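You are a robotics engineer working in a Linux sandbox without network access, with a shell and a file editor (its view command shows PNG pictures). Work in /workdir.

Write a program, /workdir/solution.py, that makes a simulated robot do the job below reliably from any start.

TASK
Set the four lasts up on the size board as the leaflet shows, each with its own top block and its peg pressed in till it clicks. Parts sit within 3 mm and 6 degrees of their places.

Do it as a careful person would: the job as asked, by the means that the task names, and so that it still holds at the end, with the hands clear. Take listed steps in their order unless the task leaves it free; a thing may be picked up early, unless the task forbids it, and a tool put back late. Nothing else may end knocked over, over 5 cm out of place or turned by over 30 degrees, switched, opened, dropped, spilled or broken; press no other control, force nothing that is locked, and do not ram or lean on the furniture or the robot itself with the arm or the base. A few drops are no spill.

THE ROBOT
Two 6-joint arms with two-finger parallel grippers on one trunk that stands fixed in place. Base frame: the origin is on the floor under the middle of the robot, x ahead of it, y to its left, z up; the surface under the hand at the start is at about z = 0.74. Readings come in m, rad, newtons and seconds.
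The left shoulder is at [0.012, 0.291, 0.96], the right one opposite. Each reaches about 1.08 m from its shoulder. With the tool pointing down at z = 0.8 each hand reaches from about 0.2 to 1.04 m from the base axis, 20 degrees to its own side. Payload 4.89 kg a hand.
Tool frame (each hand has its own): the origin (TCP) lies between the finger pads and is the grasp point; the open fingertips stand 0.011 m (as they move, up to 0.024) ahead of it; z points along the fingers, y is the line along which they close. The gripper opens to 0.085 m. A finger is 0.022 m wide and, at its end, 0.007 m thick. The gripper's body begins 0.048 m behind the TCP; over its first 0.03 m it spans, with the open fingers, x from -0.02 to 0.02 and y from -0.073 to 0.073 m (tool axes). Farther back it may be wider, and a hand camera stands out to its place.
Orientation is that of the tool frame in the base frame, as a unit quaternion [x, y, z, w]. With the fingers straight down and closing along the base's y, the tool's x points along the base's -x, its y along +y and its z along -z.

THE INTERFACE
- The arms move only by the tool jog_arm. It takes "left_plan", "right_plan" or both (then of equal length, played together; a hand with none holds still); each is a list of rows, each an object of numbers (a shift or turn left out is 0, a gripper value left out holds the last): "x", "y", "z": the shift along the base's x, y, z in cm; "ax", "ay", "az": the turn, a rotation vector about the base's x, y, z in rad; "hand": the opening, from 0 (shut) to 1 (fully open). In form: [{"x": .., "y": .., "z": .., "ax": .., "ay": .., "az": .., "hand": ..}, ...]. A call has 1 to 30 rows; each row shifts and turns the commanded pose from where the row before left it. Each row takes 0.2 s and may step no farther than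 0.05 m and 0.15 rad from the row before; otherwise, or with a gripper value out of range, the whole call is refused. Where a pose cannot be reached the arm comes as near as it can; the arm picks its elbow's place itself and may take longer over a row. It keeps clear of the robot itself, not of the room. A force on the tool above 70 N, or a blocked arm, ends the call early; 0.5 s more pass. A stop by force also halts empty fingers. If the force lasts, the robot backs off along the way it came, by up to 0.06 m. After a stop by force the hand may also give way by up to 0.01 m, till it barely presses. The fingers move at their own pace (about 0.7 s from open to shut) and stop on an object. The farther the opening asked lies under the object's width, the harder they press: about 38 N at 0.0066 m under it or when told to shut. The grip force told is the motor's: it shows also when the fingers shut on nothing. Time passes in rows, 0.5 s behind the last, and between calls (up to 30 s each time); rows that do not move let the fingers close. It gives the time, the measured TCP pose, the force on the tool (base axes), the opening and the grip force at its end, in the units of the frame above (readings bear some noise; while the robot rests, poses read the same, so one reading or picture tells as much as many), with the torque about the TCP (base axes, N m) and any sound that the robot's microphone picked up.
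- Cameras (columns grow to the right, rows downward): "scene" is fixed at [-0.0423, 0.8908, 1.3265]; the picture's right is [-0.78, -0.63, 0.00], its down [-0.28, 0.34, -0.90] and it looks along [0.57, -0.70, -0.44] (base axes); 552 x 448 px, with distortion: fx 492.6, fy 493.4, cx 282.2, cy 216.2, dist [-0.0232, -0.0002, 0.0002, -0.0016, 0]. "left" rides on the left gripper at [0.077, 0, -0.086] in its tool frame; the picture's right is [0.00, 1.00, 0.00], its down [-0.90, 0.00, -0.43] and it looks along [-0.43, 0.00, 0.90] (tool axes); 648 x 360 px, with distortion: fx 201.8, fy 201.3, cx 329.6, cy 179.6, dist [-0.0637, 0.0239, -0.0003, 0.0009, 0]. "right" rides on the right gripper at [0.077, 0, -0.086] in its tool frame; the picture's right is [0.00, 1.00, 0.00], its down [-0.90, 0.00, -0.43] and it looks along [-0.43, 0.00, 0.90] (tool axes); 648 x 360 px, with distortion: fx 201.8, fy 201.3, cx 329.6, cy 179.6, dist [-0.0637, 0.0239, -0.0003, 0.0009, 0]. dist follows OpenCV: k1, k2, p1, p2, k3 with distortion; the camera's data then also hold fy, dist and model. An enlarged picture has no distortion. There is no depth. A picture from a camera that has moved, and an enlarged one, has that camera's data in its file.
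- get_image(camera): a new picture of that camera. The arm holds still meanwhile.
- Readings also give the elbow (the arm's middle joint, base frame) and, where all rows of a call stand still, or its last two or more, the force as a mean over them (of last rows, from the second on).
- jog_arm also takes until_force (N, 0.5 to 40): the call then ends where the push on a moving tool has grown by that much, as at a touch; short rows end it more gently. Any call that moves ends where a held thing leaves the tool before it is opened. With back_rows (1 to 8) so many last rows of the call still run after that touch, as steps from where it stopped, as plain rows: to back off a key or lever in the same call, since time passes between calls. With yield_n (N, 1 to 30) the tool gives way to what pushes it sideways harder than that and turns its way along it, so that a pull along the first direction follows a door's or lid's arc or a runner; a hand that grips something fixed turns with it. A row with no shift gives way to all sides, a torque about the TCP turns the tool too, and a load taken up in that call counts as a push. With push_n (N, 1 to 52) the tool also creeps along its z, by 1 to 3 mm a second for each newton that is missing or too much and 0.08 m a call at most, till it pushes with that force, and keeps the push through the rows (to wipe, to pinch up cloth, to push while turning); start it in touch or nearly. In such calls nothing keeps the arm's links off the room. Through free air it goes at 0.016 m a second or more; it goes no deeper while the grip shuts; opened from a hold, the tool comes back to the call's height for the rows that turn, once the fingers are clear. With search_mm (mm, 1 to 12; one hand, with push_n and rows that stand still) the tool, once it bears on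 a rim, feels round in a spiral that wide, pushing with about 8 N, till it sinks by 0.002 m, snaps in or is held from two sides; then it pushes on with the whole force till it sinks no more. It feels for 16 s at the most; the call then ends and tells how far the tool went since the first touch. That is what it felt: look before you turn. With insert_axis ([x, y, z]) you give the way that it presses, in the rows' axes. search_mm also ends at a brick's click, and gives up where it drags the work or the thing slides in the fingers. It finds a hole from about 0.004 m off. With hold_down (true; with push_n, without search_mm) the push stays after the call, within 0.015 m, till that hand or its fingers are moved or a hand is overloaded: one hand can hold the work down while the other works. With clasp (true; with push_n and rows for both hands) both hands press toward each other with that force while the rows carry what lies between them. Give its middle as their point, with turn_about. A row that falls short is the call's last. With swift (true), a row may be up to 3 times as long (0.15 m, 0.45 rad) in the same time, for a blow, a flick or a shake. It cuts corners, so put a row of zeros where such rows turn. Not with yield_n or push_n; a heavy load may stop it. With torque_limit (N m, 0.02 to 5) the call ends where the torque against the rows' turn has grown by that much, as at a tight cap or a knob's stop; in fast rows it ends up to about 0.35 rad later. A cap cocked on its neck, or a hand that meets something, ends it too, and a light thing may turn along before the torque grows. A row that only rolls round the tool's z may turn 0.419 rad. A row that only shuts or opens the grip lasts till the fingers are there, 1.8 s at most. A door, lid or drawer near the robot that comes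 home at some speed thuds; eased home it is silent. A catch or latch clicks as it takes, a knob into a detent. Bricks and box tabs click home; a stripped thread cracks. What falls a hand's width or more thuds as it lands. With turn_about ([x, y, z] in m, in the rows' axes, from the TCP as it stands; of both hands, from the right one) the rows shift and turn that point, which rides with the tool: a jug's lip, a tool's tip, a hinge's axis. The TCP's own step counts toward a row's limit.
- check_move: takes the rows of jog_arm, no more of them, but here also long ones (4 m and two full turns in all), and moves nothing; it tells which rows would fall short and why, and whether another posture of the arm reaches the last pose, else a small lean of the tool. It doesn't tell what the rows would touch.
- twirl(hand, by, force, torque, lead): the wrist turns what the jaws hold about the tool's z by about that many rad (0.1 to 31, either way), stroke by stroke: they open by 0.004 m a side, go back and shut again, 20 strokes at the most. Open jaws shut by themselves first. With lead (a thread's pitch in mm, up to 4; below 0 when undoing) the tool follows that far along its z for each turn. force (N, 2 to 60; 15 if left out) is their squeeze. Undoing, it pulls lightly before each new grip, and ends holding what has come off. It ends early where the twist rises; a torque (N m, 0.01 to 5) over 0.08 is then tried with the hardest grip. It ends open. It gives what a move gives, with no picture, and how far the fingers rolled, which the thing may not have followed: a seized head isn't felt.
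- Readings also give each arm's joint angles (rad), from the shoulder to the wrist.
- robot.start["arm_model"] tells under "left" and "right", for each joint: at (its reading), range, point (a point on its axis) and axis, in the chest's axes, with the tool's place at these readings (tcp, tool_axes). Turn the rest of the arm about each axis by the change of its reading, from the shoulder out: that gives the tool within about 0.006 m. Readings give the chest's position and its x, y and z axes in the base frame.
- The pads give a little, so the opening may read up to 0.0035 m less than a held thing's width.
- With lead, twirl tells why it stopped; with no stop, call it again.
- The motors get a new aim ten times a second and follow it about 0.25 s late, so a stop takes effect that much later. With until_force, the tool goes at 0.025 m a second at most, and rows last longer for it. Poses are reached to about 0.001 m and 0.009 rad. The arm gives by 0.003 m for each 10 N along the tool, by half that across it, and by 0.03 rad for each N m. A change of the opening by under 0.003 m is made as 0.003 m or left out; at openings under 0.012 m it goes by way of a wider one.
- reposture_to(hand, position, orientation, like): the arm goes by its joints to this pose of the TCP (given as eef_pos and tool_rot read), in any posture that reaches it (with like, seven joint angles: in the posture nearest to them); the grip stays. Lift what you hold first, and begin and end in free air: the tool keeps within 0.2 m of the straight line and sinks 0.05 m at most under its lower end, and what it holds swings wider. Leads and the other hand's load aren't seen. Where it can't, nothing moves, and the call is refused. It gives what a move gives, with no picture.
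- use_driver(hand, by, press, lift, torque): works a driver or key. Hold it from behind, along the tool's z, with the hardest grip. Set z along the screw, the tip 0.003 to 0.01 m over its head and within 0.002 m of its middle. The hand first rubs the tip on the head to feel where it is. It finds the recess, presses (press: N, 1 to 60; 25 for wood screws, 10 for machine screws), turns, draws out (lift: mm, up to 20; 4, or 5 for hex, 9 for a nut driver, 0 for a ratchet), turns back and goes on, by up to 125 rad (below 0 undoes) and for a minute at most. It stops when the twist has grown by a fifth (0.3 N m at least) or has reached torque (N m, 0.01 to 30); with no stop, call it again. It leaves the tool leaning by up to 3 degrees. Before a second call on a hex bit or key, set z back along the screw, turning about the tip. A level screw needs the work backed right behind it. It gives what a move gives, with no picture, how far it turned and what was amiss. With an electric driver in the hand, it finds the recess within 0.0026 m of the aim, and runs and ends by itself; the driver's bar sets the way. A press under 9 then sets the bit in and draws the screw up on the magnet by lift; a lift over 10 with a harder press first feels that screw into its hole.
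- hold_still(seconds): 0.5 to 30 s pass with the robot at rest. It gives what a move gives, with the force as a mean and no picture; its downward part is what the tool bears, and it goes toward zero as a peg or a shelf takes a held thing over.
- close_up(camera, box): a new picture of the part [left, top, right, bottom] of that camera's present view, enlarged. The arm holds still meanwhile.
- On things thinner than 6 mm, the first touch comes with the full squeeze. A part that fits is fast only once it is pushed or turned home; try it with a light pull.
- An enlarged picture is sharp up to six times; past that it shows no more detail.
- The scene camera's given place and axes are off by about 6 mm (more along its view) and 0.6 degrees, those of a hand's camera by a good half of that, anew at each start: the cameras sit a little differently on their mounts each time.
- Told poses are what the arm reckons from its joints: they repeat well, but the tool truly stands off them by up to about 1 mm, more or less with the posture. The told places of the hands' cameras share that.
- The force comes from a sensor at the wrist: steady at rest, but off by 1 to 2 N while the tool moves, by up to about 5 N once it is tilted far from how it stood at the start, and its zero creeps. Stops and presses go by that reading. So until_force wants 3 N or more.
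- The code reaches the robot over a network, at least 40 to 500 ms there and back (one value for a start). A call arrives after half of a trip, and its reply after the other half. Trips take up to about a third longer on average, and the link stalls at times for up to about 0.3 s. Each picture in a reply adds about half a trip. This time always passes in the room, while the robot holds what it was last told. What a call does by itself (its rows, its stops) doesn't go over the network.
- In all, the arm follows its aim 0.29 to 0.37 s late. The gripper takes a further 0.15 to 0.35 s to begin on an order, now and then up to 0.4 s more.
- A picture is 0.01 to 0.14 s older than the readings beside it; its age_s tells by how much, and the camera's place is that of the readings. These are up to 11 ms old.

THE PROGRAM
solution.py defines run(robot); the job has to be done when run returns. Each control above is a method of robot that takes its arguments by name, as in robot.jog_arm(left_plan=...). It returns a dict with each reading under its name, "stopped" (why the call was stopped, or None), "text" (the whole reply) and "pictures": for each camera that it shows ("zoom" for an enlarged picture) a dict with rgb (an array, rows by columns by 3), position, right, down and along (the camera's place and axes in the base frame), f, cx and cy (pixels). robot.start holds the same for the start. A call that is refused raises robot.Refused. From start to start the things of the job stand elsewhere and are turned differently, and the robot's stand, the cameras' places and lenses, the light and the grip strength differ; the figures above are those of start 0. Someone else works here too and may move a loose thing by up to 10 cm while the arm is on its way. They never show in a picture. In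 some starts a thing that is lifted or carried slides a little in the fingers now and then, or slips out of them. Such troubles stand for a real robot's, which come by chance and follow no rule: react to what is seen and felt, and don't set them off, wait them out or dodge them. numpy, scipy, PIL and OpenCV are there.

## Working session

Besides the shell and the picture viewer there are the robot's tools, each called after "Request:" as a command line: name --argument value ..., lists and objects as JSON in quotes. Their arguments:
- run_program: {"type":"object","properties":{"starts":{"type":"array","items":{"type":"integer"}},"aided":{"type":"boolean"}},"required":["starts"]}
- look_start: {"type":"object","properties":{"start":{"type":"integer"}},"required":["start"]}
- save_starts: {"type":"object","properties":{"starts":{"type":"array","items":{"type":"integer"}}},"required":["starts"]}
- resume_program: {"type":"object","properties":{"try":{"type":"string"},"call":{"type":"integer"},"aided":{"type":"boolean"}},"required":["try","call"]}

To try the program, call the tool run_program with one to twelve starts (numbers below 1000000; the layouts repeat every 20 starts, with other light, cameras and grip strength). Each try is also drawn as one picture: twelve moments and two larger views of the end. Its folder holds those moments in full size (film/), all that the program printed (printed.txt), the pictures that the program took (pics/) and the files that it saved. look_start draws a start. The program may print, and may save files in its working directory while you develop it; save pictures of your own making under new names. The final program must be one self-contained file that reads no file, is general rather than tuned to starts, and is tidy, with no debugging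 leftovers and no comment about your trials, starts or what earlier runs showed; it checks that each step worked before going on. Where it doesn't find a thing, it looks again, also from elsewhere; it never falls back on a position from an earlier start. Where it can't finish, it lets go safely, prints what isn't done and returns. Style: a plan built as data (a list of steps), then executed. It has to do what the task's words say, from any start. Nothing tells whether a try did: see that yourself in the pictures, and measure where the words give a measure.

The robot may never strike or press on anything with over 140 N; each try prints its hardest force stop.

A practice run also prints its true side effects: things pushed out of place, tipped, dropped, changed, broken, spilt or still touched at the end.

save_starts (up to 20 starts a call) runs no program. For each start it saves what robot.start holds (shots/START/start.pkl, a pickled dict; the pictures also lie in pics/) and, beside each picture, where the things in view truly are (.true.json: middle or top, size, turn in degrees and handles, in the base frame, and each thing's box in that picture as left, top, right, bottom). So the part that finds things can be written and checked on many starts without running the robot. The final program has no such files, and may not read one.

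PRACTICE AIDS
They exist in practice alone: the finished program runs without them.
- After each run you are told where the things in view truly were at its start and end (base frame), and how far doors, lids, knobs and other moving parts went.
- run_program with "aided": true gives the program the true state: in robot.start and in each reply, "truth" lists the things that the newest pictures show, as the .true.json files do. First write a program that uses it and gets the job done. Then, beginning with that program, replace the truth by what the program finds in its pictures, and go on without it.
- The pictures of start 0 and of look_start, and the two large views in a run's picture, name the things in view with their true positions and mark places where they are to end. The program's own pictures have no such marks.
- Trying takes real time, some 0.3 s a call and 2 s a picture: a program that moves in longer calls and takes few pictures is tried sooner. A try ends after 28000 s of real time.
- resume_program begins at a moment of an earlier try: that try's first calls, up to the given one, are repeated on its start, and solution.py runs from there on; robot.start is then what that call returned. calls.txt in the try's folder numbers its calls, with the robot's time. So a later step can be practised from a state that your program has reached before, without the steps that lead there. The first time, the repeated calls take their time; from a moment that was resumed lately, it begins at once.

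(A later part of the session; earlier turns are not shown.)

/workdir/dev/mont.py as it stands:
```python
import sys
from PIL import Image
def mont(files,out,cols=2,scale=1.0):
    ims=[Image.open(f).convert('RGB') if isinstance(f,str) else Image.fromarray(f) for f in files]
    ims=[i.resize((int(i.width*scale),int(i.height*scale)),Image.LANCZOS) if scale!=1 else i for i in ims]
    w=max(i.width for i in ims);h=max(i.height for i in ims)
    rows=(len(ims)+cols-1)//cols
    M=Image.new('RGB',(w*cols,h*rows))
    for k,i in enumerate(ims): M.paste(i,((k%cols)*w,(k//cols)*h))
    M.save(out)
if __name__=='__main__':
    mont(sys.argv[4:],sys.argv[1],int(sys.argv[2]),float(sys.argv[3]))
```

View /workdir/pics/a.png

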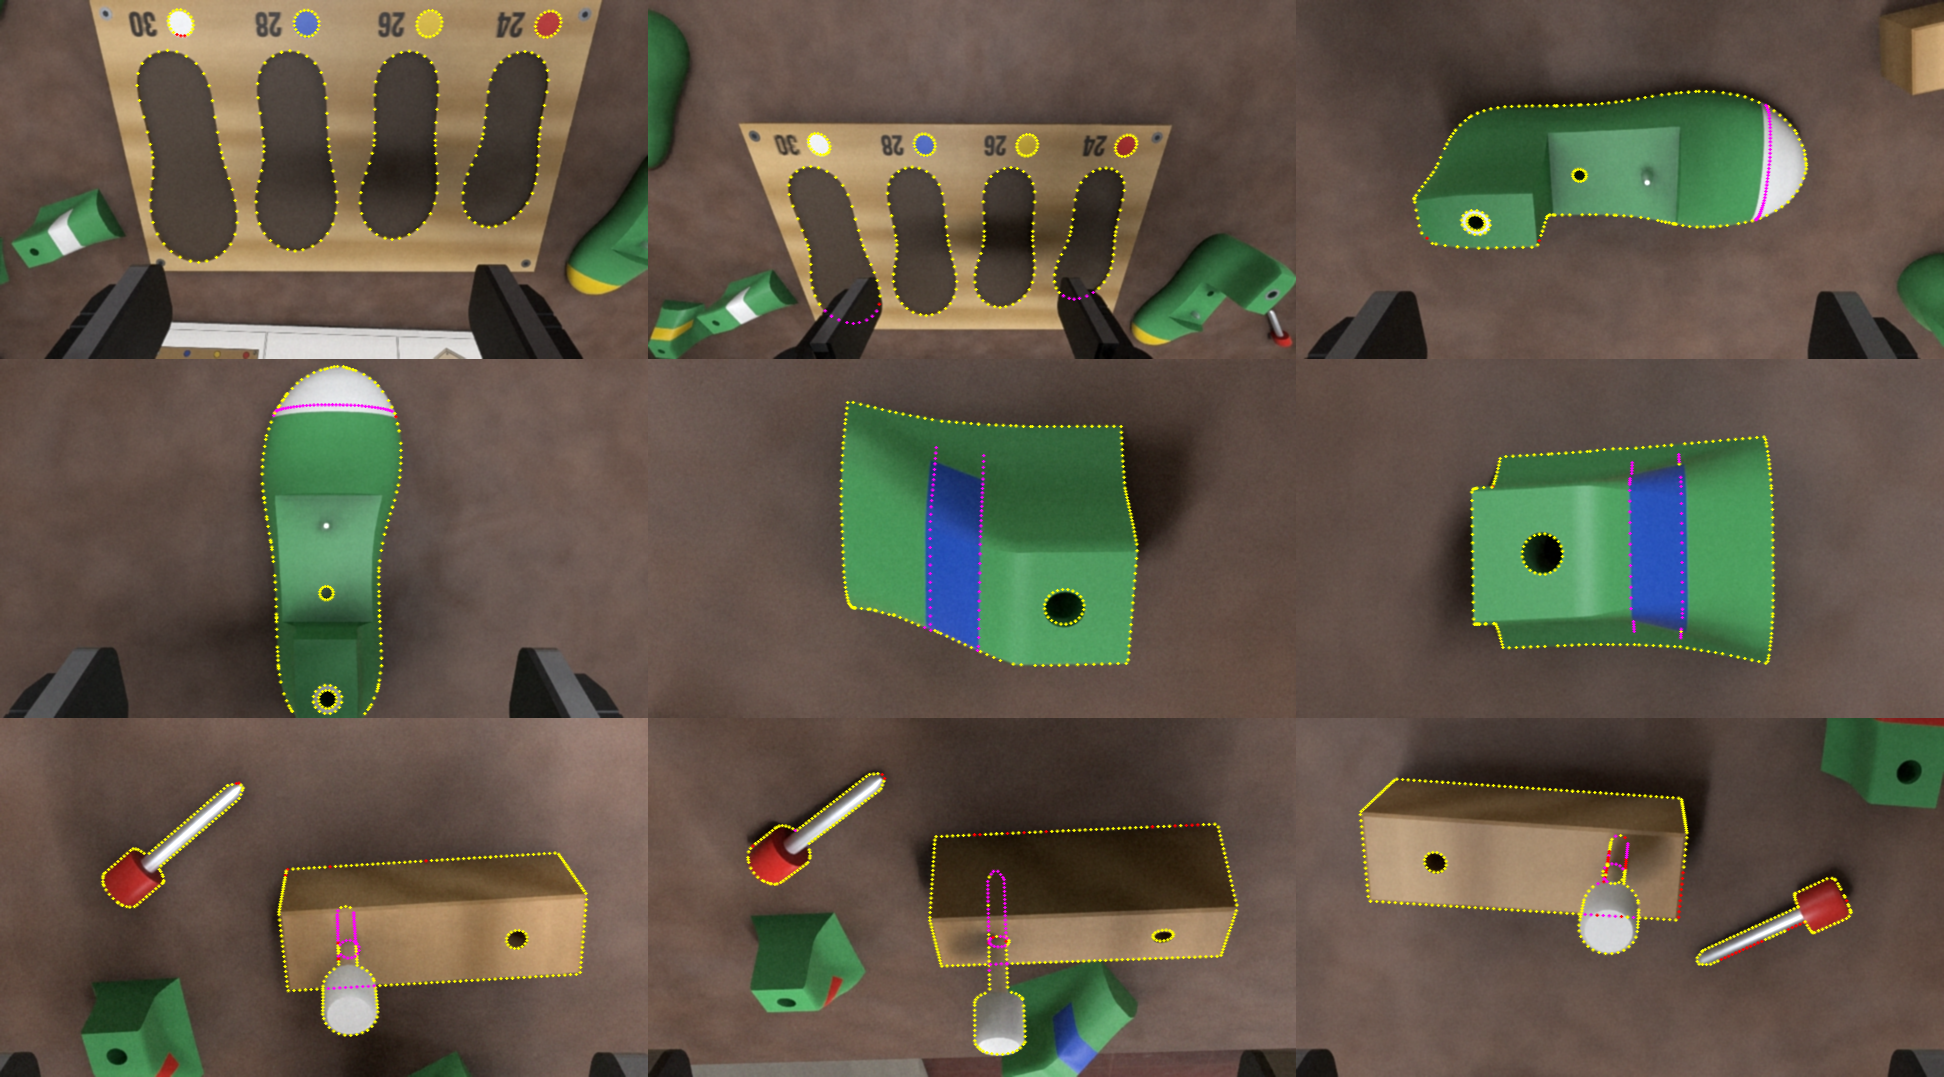

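```bash
cd /workdir && ls && ls src dev runs && wc -l src/*.py && cat src/a_head.py src/b_shape.py
```

```text
dev
pics
runs
shots
solution.py
src
start0
dev:
cal0.pkl
cal0.py
cal1.pkl
cal1.py
carve.py
data0.py
exlib.py
fitboard.py
fitmodel.py
lib.py
model.pkl
mont.py
orth.py
orth2.py
t1.py
table.txt
tr.py

runs:
002_start0
003_start0
004_start0
005_start0

src:
a_head.py
b2_table.py
b3_parts.py
b_shape.py
c_view.py
d_fit.py
   77 src/a_head.py
   27 src/b2_table.py
  114 src/b3_parts.py
   90 src/b_shape.py
  125 src/c_view.py
   88 src/d_fit.py
  521 total
"""Sets four shoe lasts up on the size board: lasts into their pockets, top blocks onto
the lasts, pegs through the blocks till they click.

Things are found by fitting their shapes to the edges in the hand cameras' pictures.
Lengths are in metres unless a name or comment says mm; a pose is a 4 x 4 matrix.
"""
import itertools
from collections import namedtuple

import cv2
import numpy as np
from scipy.spatial import ConvexHull, cKDTree
from scipy.spatial.transform import Rotation

MM = 0.001
TABLE = 0.74
COLOURS = ("white", "blue", "yellow", "red")
HANDS = ("left", "right")
X, Y, Z = np.eye(3)


# ---------------------------------------------------------------- poses

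def turn(vector):
    return Rotation.from_rotvec(vector).as_matrix()


def rotvec(matrix):
    return Rotation.from_matrix(matrix[:3, :3]).as_rotvec()


def frame(position=(0, 0, 0), rotation=np.eye(3)):
    pose = np.eye(4)
    pose[:3, :3], pose[:3, 3] = rotation, position
    return pose


def inverse(pose):
    return frame(-pose[:3, :3].T @ pose[:3, 3], pose[:3, :3].T)


def place(pose, points):
    return np.asarray(points) @ pose[:3, :3].T + pose[:3, 3]


def shifted(pose, offset):
    return frame(offset) @ pose


def turned(pose, vector, about):
    return frame(about, turn(vector)) @ frame(-np.asarray(about)) @ pose


def unit(vector):
    return vector / np.maximum(np.linalg.norm(vector, axis=-1, keepdims=True), 1e-12)


def wrap(angle):
    return (angle + np.pi) % (2 * np.pi) - np.pi


def angle_between(a, b):
    return float(np.arccos(np.clip(unit(a) @ unit(b), -1, 1)))


def swing(a, b):
    """The shortest turn that takes direction a to direction b."""
    axis = np.cross(a, b)
    if np.linalg.norm(axis) < 1e-9:
        axis = np.cross(a, X if abs(a[0]) < 0.9 else Y)
    return turn(unit(axis) * angle_between(a, b))


def heading(vector):
    return float(np.arctan2(vector[1], vector[0]))


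# ---------------------------------------------------------------- shapes

class Shape:
    """A closed triangle mesh with the lines that show on it.

    lofts: (rings, paints) each; rings are closed sections of equal length, paints name
    the colour between one ring and the next. marks: (line, surface normal, cue) each;
    walking along the line, the cue is strong on the left and weak on the right.
    """

    def __init__(self, lofts, marks=()):
        points, faces, paints = [], [], []
        for rings, colours in lofts:
            rings = np.asarray(rings)
            count, size = rings.shape[:2]
            index = sum(map(len, points)) + np.arange(count * size).reshape(count, size)
            points.append(rings.reshape(-1, 3))
            following = np.roll(index, -1, axis=1)
            for i, j in itertools.product(range(count - 1), range(size)):
                a, b, c, d = index[i, j], following[i, j], following[i + 1, j], index[i + 1, j]
                faces += [(a, b, c), (a, c, d)]
                paints += 2 * [colours[i] if isinstance(colours[i], str) else colours[i][j]]
            for ring, paint in ((index[0, ::-1], colours[0]), (index[-1], colours[-1])):
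                for j in range(size // 2 - 1):
                    faces += [(ring[j], ring[j + 1], ring[-j - 2]), (ring[j], ring[-j - 2], ring[-j - 1])]
                    paints += 2 * [paint]
        self.points, self.faces, self.paints = np.concatenate(points), np.array(faces), np.array(paints)
        corners = self.points[self.faces]
        self.middles = corners.mean(axis=1)
        spans = np.cross(corners[:, 1] - corners[:, 0], corners[:, 2] - corners[:, 0])
        self.normals, self.areas = unit(spans), np.linalg.norm(spans, axis=1) / 2
        owner = {(face[k], face[(k + 1) % 3]): n for n, face in enumerate(faces) for k in range(3)}
        self.edges = np.array(list(owner))
        self.own_face = np.array(list(owner.values()))
        self.far_face = np.array([owner[b, a] for a, b in owner])
        volumes = np.linalg.det(corners)
        self.centre = volumes @ corners.sum(axis=1) / (4 * volumes.sum())
        self.radius = np.linalg.norm(self.points - self.centre, axis=1).max()
        self.marks = [np.concatenate(column) for column in zip(*(self._mark(*mark) for mark in marks))]
        self.skin, self.skin_face = self._scatter(int(np.clip(self.areas.sum() / (4 * MM) ** 2, 300, 2500)))
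        self.cloud = np.vstack([self.points, self.skin])

    @staticmethod
    def _mark(line, normal, cue):
        line = np.asarray(line, float)
        normals = np.broadcast_to(normal, (len(line) - 1, 3))
        return (line[1:] + line[:-1]) / 2, unit(np.diff(line, axis=0)), normals, np.full(len(normals), cue)

    def _scatter(self, count):
        """Points spread evenly over the surface, and the face of each."""
        steps = (np.arange(count) + 0.5) / count
        face = np.searchsorted(np.cumsum(self.areas), steps * self.areas.sum())
        u, v = (np.outer([0.7548777, 0.5698403], np.arange(count)) + 0.5) % 1
        weights = np.stack([1 - np.sqrt(u), np.sqrt(u) * (1 - v), np.sqrt(u) * v], axis=1)
        return np.einsum("nk,nkd->nd", weights, self.points[self.faces[face]]), face

    def rim(self, eye, spacing):
        """Samples along the edges where the surface turns away from the eye: (edge, fraction)."""
        facing = np.einsum("ij,ij->i", self.normals, eye - self.middles) > 0
        edge = np.flatnonzero(facing[self.own_face] & ~facing[self.far_face])
        ends = self.points[self.edges[edge]]
        reach = np.r_[0, np.cumsum(np.linalg.norm(ends[:, 1] - ends[:, 0], axis=1))]
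        stops = np.arange(spacing / 2, reach[-1], spacing)
        k = np.searchsorted(reach, stops) - 1
        return edge[k], (stops - reach[k]) / (reach[k + 1] - reach[k])

    def hides(self, eye, points, margin=2 * MM):
        """Which of the points lie behind the shape as seen from the eye."""
        front = np.einsum("ij,ij->i", self.normals, eye - self.middles) > 0
        a, b, c = (self.points[self.faces[front, k]] - eye for k in range(3))
        rays = points - eye
        sides = [rays @ np.cross(p, q).T for p, q in ((b, a), (c, b), (a, c))]
        through = (sides[0] > 0) & (sides[1] > 0) & (sides[2] > 0)
        limit = 1 - margin / np.linalg.norm(rays, axis=1)
        nearer = np.einsum("ij,ij->i", a, self.normals[front]) > limit[:, None] * (rays @ self.normals[front].T)
        return (through & nearer).any(axis=1)


def circle(centre, radius, count=16):
    angles = np.linspace(0, 2 * np.pi, count + 1)
    return np.asarray(centre) + radius * np.stack([np.cos(angles), np.sin(angles), 0 * angles], axis=1)


def section_ring(row):
    """A row of LAST_SECTIONS as a closed ring, up the left side and down the right."""
    width, height = np.reshape(row[2:], (-1, 2)).T
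    y = row[1] + np.r_[width, -width[::-1]]
    return np.stack([np.full(len(y), row[0]), y, np.r_[height, height[::-1]]], axis=1)
```

```bash
cd /workdir && cat src/b2_table.py src/b3_parts.py
```

```text
# Sections through the largest last with its block on, from heel to toe, in mm: x, the middle's y,
# then (half width, height) from the sole up. The other sizes are scaled copies.
LAST_SECTIONS = MM * np.array([
    [-94.5, 0.7, 3.5, 0.0, 3.0, 9.3, 2.0, 20.6, 0.9, 31.8, 1.0, 35.2, 0.8, 38.0, 0.8, 45.1, 0.6, 45.8],
    [-92.5, 0.6, 9.4, 0.0, 9.5, 9.1, 8.4, 20.7, 5.8, 31.8, 4.7, 37.7, 4.6, 43.3, 4.1, 57.6, 3.5, 61.7],
    [-88.5, 0.4, 16.1, 0.0, 16.9, 8.9, 15.9, 20.8, 13.4, 31.8, 10.2, 38.7, 8.3, 45.8, 8.2, 63.9, 8.0, 70.7],
    [-82.0, 0.4, 21.3, 0.0, 22.4, 9.0, 21.4, 20.9, 18.3, 31.8, 14.1, 38.8, 11.5, 46.5, 11.5, 66.1, 10.7, 75.6],
    [-74.0, 0.4, 24.3, 0.0, 26.0, 9.5, 24.6, 20.9, 20.8, 31.8, 16.4, 38.9, 13.1, 46.8, 13.2, 66.7, 12.1, 75.6],
    [-64.0, 0.6, 25.8, 0.0, 27.7, 9.4, 26.1, 21.0, 21.8, 31.8, 17.5, 39.1, 13.9, 47.1, 13.7, 67.0, 13.0, 75.6],
    [-51.0, 1.1, 25.8, 0.0, 27.6, 9.0, 26.4, 21.1, 21.7, 31.8, 17.5, 39.4, 13.9, 47.6, 13.4, 67.4, 13.0, 75.6],
    [-37.8, 1.7, 25.5, 0.0, 27.5, 8.7, 26.3, 20.9, 22.1, 31.8, 17.5, 39.5, 13.9, 47.9, 13.7, 67.6, 13.1, 75.6],
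    [-26.0, 2.1, 25.7, 0.0, 27.5, 8.7, 26.2, 20.8, 22.2, 31.8, 17.8, 39.6, 13.9, 48.0, 13.8, 67.6, 13.4, 75.6],
    [-17.0, 2.5, 25.8, 0.0, 27.7, 8.7, 26.4, 20.8, 22.3, 31.8, 18.0, 39.7, 14.1, 48.0, 13.7, 67.6, 13.4, 75.6],
    [-12.5, 2.7, 26.2, 0.0, 28.0, 8.8, 26.6, 20.9, 22.6, 31.8, 18.4, 39.8, 14.5, 48.1, 14.0, 66.8, 13.3, 74.7],
    [-6.6, 2.7, 27.0, 0.0, 28.6, 9.0, 27.3, 20.9, 22.7, 31.8, 19.2, 40.2, 15.8, 48.7, 14.5, 64.4, 12.8, 70.9],
    [3.8, 2.8, 28.6, 0.0, 30.4, 8.9, 28.6, 20.3, 23.4, 31.8, 20.8, 40.1, 17.7, 48.2, 15.1, 58.8, 12.1, 63.1],
    [14.0, 2.3, 31.2, 0.0, 32.7, 8.4, 30.8, 19.7, 24.7, 31.8, 22.3, 39.1, 19.1, 46.0, 14.8, 52.5, 10.6, 55.6],
    [24.6, 1.5, 33.5, 0.0, 35.2, 7.7, 33.3, 19.4, 26.2, 31.8, 23.2, 36.9, 19.3, 41.9, 14.1, 45.7, 8.7, 47.8],
    [35.0, 0.8, 35.3, 0.0, 36.9, 8.1, 35.1, 18.4, 29.3, 27.7, 24.4, 32.3, 19.0, 35.8, 13.3, 38.4, 7.5, 40.2],
    [46.0, 0.3, 35.6, 0.0, 37.2, 7.0, 35.5, 16.5, 29.6, 24.2, 24.7, 28.2, 18.9, 31.3, 12.9, 33.5, 7.1, 35.0],
    [58.0, -0.4, 34.4, 1.6, 36.2, 6.5, 34.2, 14.9, 28.6, 21.5, 23.6, 24.7, 18.0, 27.4, 12.3, 29.8, 6.4, 30.5],
    [70.0, -1.1, 31.1, 3.2, 32.5, 7.6, 30.6, 14.6, 25.8, 19.8, 21.5, 22.6, 16.6, 25.1, 11.2, 27.1, 5.4, 27.7],
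    [79.0, -1.7, 26.2, 4.2, 27.2, 8.5, 25.6, 13.9, 21.7, 18.0, 18.6, 20.6, 14.2, 22.2, 9.3, 23.7, 4.3, 24.9],
    [86.0, -2.2, 20.3, 5.6, 20.9, 9.6, 19.5, 13.7, 16.5, 16.3, 14.5, 17.9, 11.1, 19.6, 7.1, 20.7, 3.1, 21.4],
    [91.5, -2.7, 11.9, 7.0, 12.0, 9.6, 11.2, 12.4, 9.6, 13.4, 8.7, 14.1, 6.4, 15.0, 4.0, 16.1, 1.4, 16.3],
    [94.5, -3.0, 2.6, 8.0, 2.6, 8.9, 2.6, 10.1, 2.5, 10.2, 2.5, 10.3, 1.6, 10.4, 0.3, 10.9, 0.3, 11.5],
])
NOTCH_BACK, STRIPE, NOTCH_FRONT, TOE_CAP = 7, 11, 14, 18    # rows of LAST_SECTIONS
SEAT, LAST_TOP = 31.8 * MM, 75.6 * MM
PEG_HOLE, THIMBLE = MM * np.array([-23.6, 2.1, 0]), MM * np.array([-62.4, 0.2, 0])
BLOCK_PLAY = 0.6 * MM
SCALE = {"white": 1.0, "blue": 176 / 189, "yellow": 163 / 189, "red": 150 / 189}
HEAD_RADIUS, HEAD_LENGTH, SHAFT_RADIUS, PEG_BITE = 8 * MM, 15 * MM, 3 * MM, 10 * MM
BOARD_SIZE, POCKET_DEPTH, POCKET_PLAY = MM * np.array([235.5, 359.2, 14]), 4 * MM, 0.6 * MM
DOT_X, DOT_RADIUS, DOT_SHIFT, HEEL_X = 16.5 * MM, 9.0 * MM, 13.5 * MM, 36.0 * MM
POCKET_Y = {"white": -131.7 * MM, "blue": -41.6 * MM, "yellow": 46.4 * MM, "red": 131.6 * MM}
HOLDER_SIZE, HOLDER_HOLE, HOLDER_FLOOR = MM * np.array([100, 30, 36]), 28 * MM, 5 * MM
LEAFLET_SIZE = np.array([0.193, 0.42, 0.265])


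def last_rings(colour, first, final, levels=slice(None)):
    return np.array([section_ring(np.r_[row[:2], row[2:].reshape(-1, 2)[levels].ravel()])
                     for row in SCALE[colour] * LAST_SECTIONS[first:final + 1]])


def paint_border(ring, toward):
    """Marks along an open run of a ring, between green and a colour that lies toward +x or -x."""
    line = ring if toward > 0 else ring[::-1]
    return [(np.linspace(a, b, 2 + int(np.linalg.norm(b - a) / (2 * MM))),
             unit(np.cross(b - a, toward * X)), "green") for a, b in zip(line, line[1:])]


def last_shape(colour):
    """Origin: the middle of the sole; x toward the toe."""
    scale, final = SCALE[colour], len(LAST_SECTIONS) - 1
    fore = last_rings(colour, NOTCH_FRONT, final)
    thimble = scale * (THIMBLE + LAST_TOP * Z)
    return Shape(
        [(last_rings(colour, 0, NOTCH_BACK), NOTCH_BACK * ["green"]),
         (last_rings(colour, NOTCH_BACK, NOTCH_FRONT, slice(4)), (NOTCH_FRONT - NOTCH_BACK) * ["green"]),
         (fore, (TOE_CAP - NOTCH_FRONT) * ["green"] + (final - TOE_CAP) * [colour])],
        [(circle(thimble, 6 * MM)[::-1], Z, "green"),
         (circle(thimble, 3.8 * MM)[::-1], Z, "light"),
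         (circle(scale * (PEG_HOLE + SEAT * Z), 3.4 * MM)[::-1], Z, "light")]
        + paint_border(fore[TOE_CAP - NOTCH_FRONT], 1))


def block_shape(colour):
    """It shares its last's frame: seated, both have the same pose."""
    rings = last_rings(colour, NOTCH_BACK, NOTCH_FRONT, slice(3, None))
    rings[0, :, 0] += BLOCK_PLAY
    rings[-1, :, 0] -= BLOCK_PLAY
    stripe, paints = STRIPE - NOTCH_BACK, (len(rings) - 1) * ["green"]
    paints[stripe] = ["green"] + 7 * [colour] + 2 * ["green"]
    return Shape([(rings, paints)],
                 [(circle(SCALE[colour] * (PEG_HOLE + LAST_TOP * Z), 3.7 * MM, 24)[::-1], Z, "light")]
                 + paint_border(rings[stripe, 1:-1], 1) + paint_border(rings[stripe + 1, 1:-1], -1))


def shaft_length(colour):
    return SCALE[colour] * (LAST_TOP - SEAT) + PEG_BITE


def peg_shape(colour):
    """Origin: the underside of the head; z from the tip toward the head."""
    length = shaft_length(colour)
    shaft = [(1.2 * MM, -length), (SHAFT_RADIUS, 3.5 * MM - length), (SHAFT_RADIUS, 0)]
    head = [(HEAD_RADIUS, 0), (HEAD_RADIUS, HEAD_LENGTH - 1.4 * MM), (HEAD_RADIUS - 1.2 * MM, HEAD_LENGTH)]
    return Shape([([circle(z * Z, radius, 24)[:-1] for radius, z in profile], 2 * [paint])
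                  for profile, paint in ((shaft, "steel"), (head, colour))])


def prism(corners, height, paint, marks=()):
    """An upright prism over an anticlockwise polygon."""
    base = np.c_[corners, np.zeros(len(corners))]
    return Shape([([base, base + height * Z], [paint])], marks)


def rectangle(x0, x1, y0, y1):
    return np.array([(x0, y0), (x1, y0), (x1, y1), (x0, y1)])


def pocket_pose(colour):
    """Where a last sits, in the board's frame."""
    return frame((HEEL_X - SCALE[colour] * LAST_SECTIONS[0, 0], POCKET_Y[colour], BOARD_SIZE[2] - POCKET_DEPTH))


def dot_place(colour):
    return np.array([DOT_X, POCKET_Y[colour] + DOT_SHIFT, BOARD_SIZE[2]])


def board_shape():
    """Origin: the foot of the near edge's middle; x toward the toes."""
    length, width, height = BOARD_SIZE
    marks = []
    for colour in COLOURS:
        rows = SCALE[colour] * LAST_SECTIONS
        half = rows[:, 2::2].max(axis=1)
        rim = np.c_[np.r_[rows[:, 0], rows[::-1, 0]], np.r_[rows[:, 1] + half, (rows[:, 1] - half)[::-1]]]
        run = unit(np.roll(rim, -1, axis=0) - np.roll(rim, 1, axis=0))
        rim = np.c_[rim + POCKET_PLAY * run[:, ::-1] * (-1, 1), np.full(len(rim), POCKET_DEPTH)]
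        marks += [(place(pocket_pose(colour), np.vstack([rim, rim[:1]])), Z, "light"),
                  (circle(dot_place(colour), DOT_RADIUS, 20), Z, "any")]
    return prism(rectangle(0, length, -width / 2, width / 2), height, "none", marks)


def holder_shape():
    """Origin: the middle of its foot; x along its two holes."""
    length, width, height = HOLDER_SIZE
    return prism(rectangle(-length / 2, length / 2, -width / 2, width / 2), height, "any",
                 [(circle((x, 0, height), 3.5 * MM)[::-1], Z, "light") for x in (-HOLDER_HOLE, HOLDER_HOLE)])


def leaflet_shape():
    """Origin: the middle of its front edge on the table; it leans toward +x."""
    depth, width, height = LEAFLET_SIZE
    sheet = np.c_[rectangle(0, np.hypot(depth, height), -width / 2, width / 2), np.zeros(4)]
    sheet = sheet @ turn(-Y * np.arctan2(height, depth)).T
    return Shape([([sheet + 2 * MM * X, sheet], ["light"])])
```

```bash
cd /workdir && cat src/c_view.py src/d_fit.py dev/lib.py dev/exlib.py
```

```text
# ---------------------------------------------------------------- pictures

def soft(value, threshold, width):
    return np.clip((value - threshold) / width + 0.5, 0, 1)


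class View:
    """An undistorted picture with its camera's pose, and maps (cues) of what its pixels show."""

    def __init__(self, picture, mount=np.eye(4), balance=(1, 1, 1)):
        axes = np.stack([picture[key] for key in ("right", "down", "along")], axis=1)
        self.told = frame(picture["position"], Rotation.from_matrix(axes).as_matrix())
        self.pose = self.told @ mount
        self.f, self.middle = picture["f"], np.array([picture["cx"], picture["cy"]])
        self.rgb = cv2.GaussianBlur(picture["rgb"].astype(np.float32), (0, 0), 0.7)
        self.size = np.array(self.rgb.shape[1::-1])
        self.balance = np.float32(balance)
        self.tool, self.fingers = np.eye(4), ()
        self.cues = {}

    @property
    def eye(self):
        return self.pose[:3, 3]

    def depth(self, points):
        return (points - self.eye) @ self.pose[:3, 2]

    def project(self, points):
        local = (points - self.eye) @ self.pose[:3, :3]
        return self.middle + self.f * local[..., :2] / np.maximum(local[..., 2:], 0.01)

    def on_plane(self, pixels, height):
        flat = (np.asarray(pixels) - self.middle) / self.f
        rays = flat @ self.pose[:3, :2].T + self.pose[:3, 2]
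        return self.eye + rays * (height - self.eye[2]) / np.minimum(rays[..., 2:], -0.05)

    def shows(self, pixels):
        return np.all((pixels > 2) & (pixels < self.size - 3), axis=-1)

    def behind_hand(self, points):
        back = inverse(self.tool)
        eye = place(back, self.eye)
        rays = place(back, points) - eye + 1e-9
        hidden = np.zeros(len(points), bool)
        for low, high in self.fingers:
            near, far = np.sort([(low - MM - eye) / rays, (high + MM - eye) / rays], axis=0)
            hidden |= (near.max(axis=1) < np.minimum(far.min(axis=1), 1)) & (far.min(axis=1) > 0)
        return hidden

    def pick(self, image, pixels):
        whole = np.clip(np.rint(pixels), 0, self.size - 1).astype(int)
        return image[whole[..., 1], whole[..., 0]]

    def sample(self, image, pixels):
        return cv2.remap(image, np.float32(pixels), None, cv2.INTER_LINEAR, borderMode=cv2.BORDER_REPLICATE)

    def mask(self, shape, pose):
        image = np.zeros(self.rgb.shape[:2], np.uint8)
        pixels = np.clip(self.project(place(pose, shape.points)), -1e4, 1e4)
        front = np.einsum("ij,ij->i", shape.normals, place(inverse(pose), self.eye) - shape.middles) > 0
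        for triangle in np.int32(np.rint(pixels * 8))[shape.faces[front]]:
            cv2.fillConvexPoly(image, triangle, 1, shift=3)
        return image

    def cue(self, name):
        if not self.cues:
            r, g, b = np.moveaxis(np.log(self.rgb * self.balance + 6), 2, 0)
            light = (r + g + b) / 3
            spread = np.maximum(np.maximum(r, g), b) - np.minimum(np.minimum(r, g), b)
            self.cues = {
                "light": light * 1.5,
                "green": soft(np.minimum(g - r, g - b), 0.13, 0.2),
                "red": soft(np.minimum(r - g, r - b), 0.62, 0.25),
                "blue": soft(np.minimum(b - r, (b - g) * 1.5), 0.35, 0.25),
                "yellow": soft(g - b, 0.72, 0.25) * soft(r - g, -0.08, 0.1) * soft(g - r, -0.42, 0.1),
                "white": soft(-spread, -0.17, 0.1) * soft(light, 4.3, 0.4),
                "wood": soft(g - b, 0.22, 0.12) * soft(r - g, 0.05, 0.1),
            }
        return self.cues[name]

    def outline(self, shape, pose, spacing):
        """The shape's visible lines: points, their pixels, outward normals in the picture, cues."""
        eye = place(inverse(pose), self.eye)
        edge, fraction = shape.rim(eye, spacing)
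        start, end = np.moveaxis(shape.points[shape.edges[edge]], 1, 0)
        points, tangents = start + fraction[:, None] * (end - start), unit(end - start)
        cues = shape.paints[shape.own_face[edge]]
        outward = unit(np.cross(eye - points, tangents))
        keep = ~shape.hides(eye, points - 0.7 * MM * outward + 3 * (points - eye), 0)
        points, tangents, cues = points[keep], tangents[keep], cues[keep]
        if shape.marks:
            spots, along, normals, names = shape.marks
            keep = (np.einsum("ij,ij->i", normals, unit(eye - spots)) > 0.2) & ~shape.hides(eye, spots)
            points, tangents, cues = (np.concatenate(pair) for pair in (
                (points, spots[keep]), (tangents, along[keep]), (cues, names[keep])))
        pixels = self.project(place(pose, points))
        run = unit(self.project(place(pose, points + MM * tangents)) - pixels)
        return points, pixels, np.stack([-run[:, 1], run[:, 0]], axis=1), cues

    def trace(self, pixels, normals, cues, reach):
        """For each pixel, how far along its normal the cue's edge lies (nan where there is none)."""
        steps = np.arange(-int(reach) - 4, int(reach) + 5)
        lines = pixels[:, None] + steps[None, :, None] * normals[:, None]
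        colours = self.sample(self.rgb, lines)
        fall = np.zeros((len(pixels), len(steps) - 6))
        for name in set(cues):
            rows = cues == name
            if name in ("any", "steel", "white"):
                logs = np.log(colours[rows] + 10)
                fall[rows] = 2.5 * np.abs(logs[:, 1:-5] + logs[:, 2:-4] - logs[:, 4:-2] - logs[:, 5:-1]).max(axis=2) / 2
            else:
                value = self.sample(self.cue(name), lines[rows])
                fall[rows] = (value[:, :-6] + value[:, 1:-5] + value[:, 2:-4]
                              - value[:, 4:-2] - value[:, 5:-1] - value[:, 6:]) / 3
        peak = (fall[:, 1:-1] >= fall[:, :-2]) & (fall[:, 1:-1] >= fall[:, 2:])
        merit = np.minimum(fall[:, 1:-1], 1) * peak * (1 - 0.5 * (steps[4:-4] / (reach + 1)) ** 2)
        best, rows = merit.argmax(axis=1) + 4, np.arange(len(pixels))
        around = colours[rows[:, None], best[:, None] + np.arange(-3, 4)]
        change = around[:, 0] - around[:, -1]
        share = np.einsum("nkc,nc->nk", around - around[:, -1:], change) / ((change ** 2).sum(axis=1)[:, None] + 1)
        offset = steps[best] + np.clip(share, 0, 1).sum(axis=1) - 3.5
        found = (merit.max(axis=1) > 0.3) & self.shows(pixels + offset[:, None] * normals)
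        return np.where(found, offset, np.nan)


# ---------------------------------------------------------------- fitting shapes to pictures

Edges = namedtuple("Edges", "points misses slopes expected pixel")
Fit = namedtuple("Fit", "pose score seen")


def freedom(shifts, turns, axes=np.eye(3)):
    """The twists that a fit may use: how far a thing may lie off along and about each of the axes."""
    return np.block([[np.diag(shifts) @ axes.T, np.zeros((3, 3))], [np.zeros((3, 3)), np.diag(turns) @ axes.T]])


ON_TABLE = freedom((0.03, 0.03, 0.3 * MM), (0.002, 0.002, 0.5))
ANY_WAY = freedom((0.03, 0.03, 3 * MM), (0.1, 0.1, 0.5))


def match_edges(view, shape, pose, reach, cover=()):
    """Pairs the shape's lines with the picture's edges within reach; cover: things that may hide them."""
    pixel = max(view.depth(place(pose, shape.centre)), 0.05) / view.f
    points, pixels, normals, cues = view.outline(shape, pose, max(3 * pixel, shape.radius / 28))
    points = place(pose, points)
    drawn = cues != "none"
    keep = drawn & view.shows(pixels) & ~view.behind_hand(points)
    for other, other_pose in cover:
        back = inverse(other_pose)
        keep[keep] = ~other.hides(place(back, view.eye), place(back, points[keep]))
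    points, pixels, normals, cues = points[keep], pixels[keep], normals[keep], cues[keep]
    offsets = view.trace(pixels, normals, cues, max(reach / pixel, 2)) if keep.any() else np.zeros(0)
    slant = np.einsum("ij,ij->i", normals, pixels - view.middle) / view.f
    slopes = normals @ view.pose[:3, :2].T - slant[:, None] * view.pose[:3, 2]
    return Edges(points, offsets * view.depth(points) / view.f, slopes, drawn.sum(), pixel)


def robust_solve(jacobian, misses, scale, so_far):
    """The step, in units of the prior, that best closes the misses; outliers count little."""
    step = np.zeros(jacobian.shape[1])
    for width in (2 * scale, scale, scale, 0.6 * scale):
        weights = (1 + ((misses - jacobian @ step) / width) ** 2) ** -1.5 / (0.3 * MM) ** 2 * min(1, 60 / len(misses))
        weighted = jacobian.T * weights
        step = np.linalg.solve(weighted @ jacobian + np.eye(len(step)), weighted @ misses - so_far)
    return step


def fit(shape, pose, views, twists=ON_TABLE, reaches=(8, 5, 3, 2, 1.2), cover=()):
    """Moves the shape onto the edges in the views. score: the share of its lines in view that lie on one."""
    so_far = np.zeros(len(twists))
    for reach in MM * np.array(reaches):
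        centre = place(pose, shape.centre)
        matches = [match_edges(view, shape, pose, reach, cover) for view in views]
        points, misses, slopes = (np.concatenate([match[k] for match in matches]) for k in range(3))
        found = ~np.isnan(misses)
        if found.sum() < 8:
            return Fit(pose, 0.0, 0.0)
        pixel = max(match.pixel for match in matches)
        jacobian = np.c_[slopes, np.cross(points - centre, slopes)][found] @ twists.T
        step = robust_solve(jacobian, misses[found], max(reach / 2, pixel), so_far)
        so_far += step
        twist = step @ twists
        pose = shifted(turned(pose, twist[3:], centre), twist[:3])
    close = np.abs(misses[found] - jacobian @ step) < max(0.7 * MM, 1.2 * pixel)
    return Fit(pose, close.sum() / len(misses), len(misses) / sum(match.expected for match in matches))


def calibrate(shape, pose, views):
    """From views of a fixed shape: its pose, and the camera's true pose in its told one."""
    mount, so_far = np.eye(4), np.zeros(12)
    spread = np.r_[0.03, 0.03, 0.5 * MM, 0.002, 0.002, 0.2, 3 * [6 * MM], 3 * [0.01]]
    for reach in MM * np.array([12, 10, 6, 4, 2, 1.5, 1.5]):
        centre, rows, misses, expected = place(pose, shape.centre), [], [], 0
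        for view in views:
            view.pose = view.told @ mount
            edges = match_edges(view, shape, pose, reach)
            found = ~np.isnan(edges.misses)
            points, slopes, axes = edges.points[found], edges.slopes[found], view.pose[:3, :3]
            rows.append(np.c_[slopes, np.cross(points - centre, slopes),
                              -slopes @ axes, -np.cross(points - view.eye, slopes) @ axes] * spread)
            misses.append(edges.misses[found])
            expected += len(found)
        misses = np.concatenate(misses)
        if len(misses) < 100:
            return Fit(pose, 0.0, 0.0), mount
        step = robust_solve(np.vstack(rows), misses, max(reach / 2, MM), so_far)
        so_far += step
        step = step * spread
        pose = shifted(turned(pose, step[3:6], centre), step[:3])
        mount = mount @ frame(step[6:9], turn(step[9:]))
    return Fit(pose, np.sum(np.abs(misses) < 1.2 * MM) / expected, 1.0), mount


import glob,sys,pickle,time
sys.path.insert(0,'/workdir/dev')
from mont import mont
for _f in sorted(glob.glob('/workdir/src/*.py')): exec(compile(open(_f).read(),_f,'exec'))
np.set_printoptions(suppress=True,linewidth=200,precision=4)
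def draw(view,items,gain=None,im=None):
    if im is None:
        im=view.rgb; im=np.clip(im*(gain or 110/np.median(im.max(2))*0.9),0,255).astype(np.uint8)
    for shape,pose in items:
        e=match_edges(view,shape,pose,1.5*MM)
        for p,q in zip(view.project(e.points),e.misses):
            cv2.circle(im,(int(p[0]*8),int(p[1]*8)),8,(255,0,255) if np.isnan(q) else (255,255,0) if abs(q)<max(0.7*MM,1.2*e.pixel) else (255,0,0),-1,cv2.LINE_AA,3)
    return im
import numpy as np, pickle, json
from scipy.spatial.transform import Rotation as Rot
DOWN=np.array([[-1.,0,0],[0,1,0],[0,0,-1]])
CAM_P=np.array([0.077,0,-0.086]); 
def Rz(a): return Rot.from_rotvec([0,0,a]).as_matrix()
def Ry(a): return Rot.from_rotvec([0,a,0]).as_matrix()
def Rx(a): return Rot.from_rotvec([a,0,0]).as_matrix()
CAM_R=np.array([[0,-0.9033,-0.4291],[1,0,0],[0,-0.4291,0.9033]])
class Ex:
    def __init__(s,robot):
        s.r=robot; s.st=dict(robot.start); s.log=[]; s.n=0
    def upd(s,r):
        s.st.update(r); return r
    def pose(s,h): return np.array(s.st[h+'_eef_pos']),Rot.from_quat(s.st[h+'_tool_rot']).as_matrix()
    def rows(s,h,p,R,step=0.045,turn=0.14,hand=None):
        p0,R0=s.pose(h); d=np.array(p)-p0; w=Rot.from_matrix(R@R0.T).as_rotvec()
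        n=max(1,int(np.ceil(max(np.linalg.norm(d)/step,np.linalg.norm(w)/turn))))
        row=dict(zip(['x','y','z','ax','ay','az'],[float(v) for v in np.r_[d*100/n,w/n]]))
        if hand is not None: row['hand']=hand
        return [dict(row) for _ in range(n)]
    def go(s,h,p,R,rest=2,kw={},**k):
        rows=s.rows(h,p,R,**k)+[{'x':0}]*rest
        for i in range(0,len(rows),30):
            r=s.upd(s.r.jog_arm(**{h+'_plan':rows[i:i+30]},**kw))
            if r['stopped']: print('STOP',r['stopped']);break
        p1,R1=s.pose(h)
        print('go',h,np.round(p,4),'err mm',np.round((p1-p)*1000,1),'rot',np.round(Rot.from_matrix(R1@R.T).as_rotvec(),4),'t',r['t'],list(r.get('pictures',{})))
        return r
    def hand(s,h,w):
        r=s.upd(s.r.jog_arm(**{h+'_plan':[{'hand':w/0.085}]}))
        print('hand',w,r[h+'_opening'],r[h+'_finger_force']); return r
    def snap(s,h,target,half,tag=''):
        p,R=s.pose(h); c=p+R@CAM_P; X=(R@CAM_R).T@(np.array(target)-c)
        u=324+201.8*X[0]/X[2]; v=180+201.8*X[1]/X[2]; hv=max(30,201.8*half/X[2]); hu=hv*1.8
        u=np.clip(u,hu,648-hu); v=np.clip(v,hv,360-hv)
        r=s.r.close_up(camera=h,box=[int(max(0,u-hu)),int(max(0,v-hv)),int(min(648,u+hu)),int(min(360,v+hv))])
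        s.log.append(dict(tag=tag,h=h,p=p,R=R,pic=r['pictures']['zoom'],target=target,st={k:v for k,v in s.st.items() if k.startswith(h)}))
    def full(s,h,tag=''):
        r=s.r.get_image(camera=h)
        p,R=s.pose(h if h!='scene' else 'left')
        s.log.append(dict(tag=tag,h=h,p=p,R=R,pic=r['pictures'][h],st={k:v for k,v in s.st.items() if k.startswith(h)}))
        return r
    def view(s,h,target,yaw,pitch,dist):
        R=Rz(yaw)@Ry(pitch)@DOWN
        a=R@CAM_R[:,2]
        c=np.array(target)-a*dist
        return s.go(h,c-R@CAM_P,R)
    def save(s): pickle.dump(s.log,open('log.pkl','wb'))
def thing(robot,name):
    return [t for t in robot.start['truth'] if t['name'].startswith(name)][0]
def view2(e,h,target,yaw,pitch,dist,du=0,dv=0):
    R=Rz(yaw)@Ry(pitch)@DOWN
    a=R@CAM_R@np.array([du,dv,1.]); a/=np.linalg.norm(a)
    c=np.array(target)-a*dist
    return e.go(h,c-R@CAM_P,R,rest=3)
```

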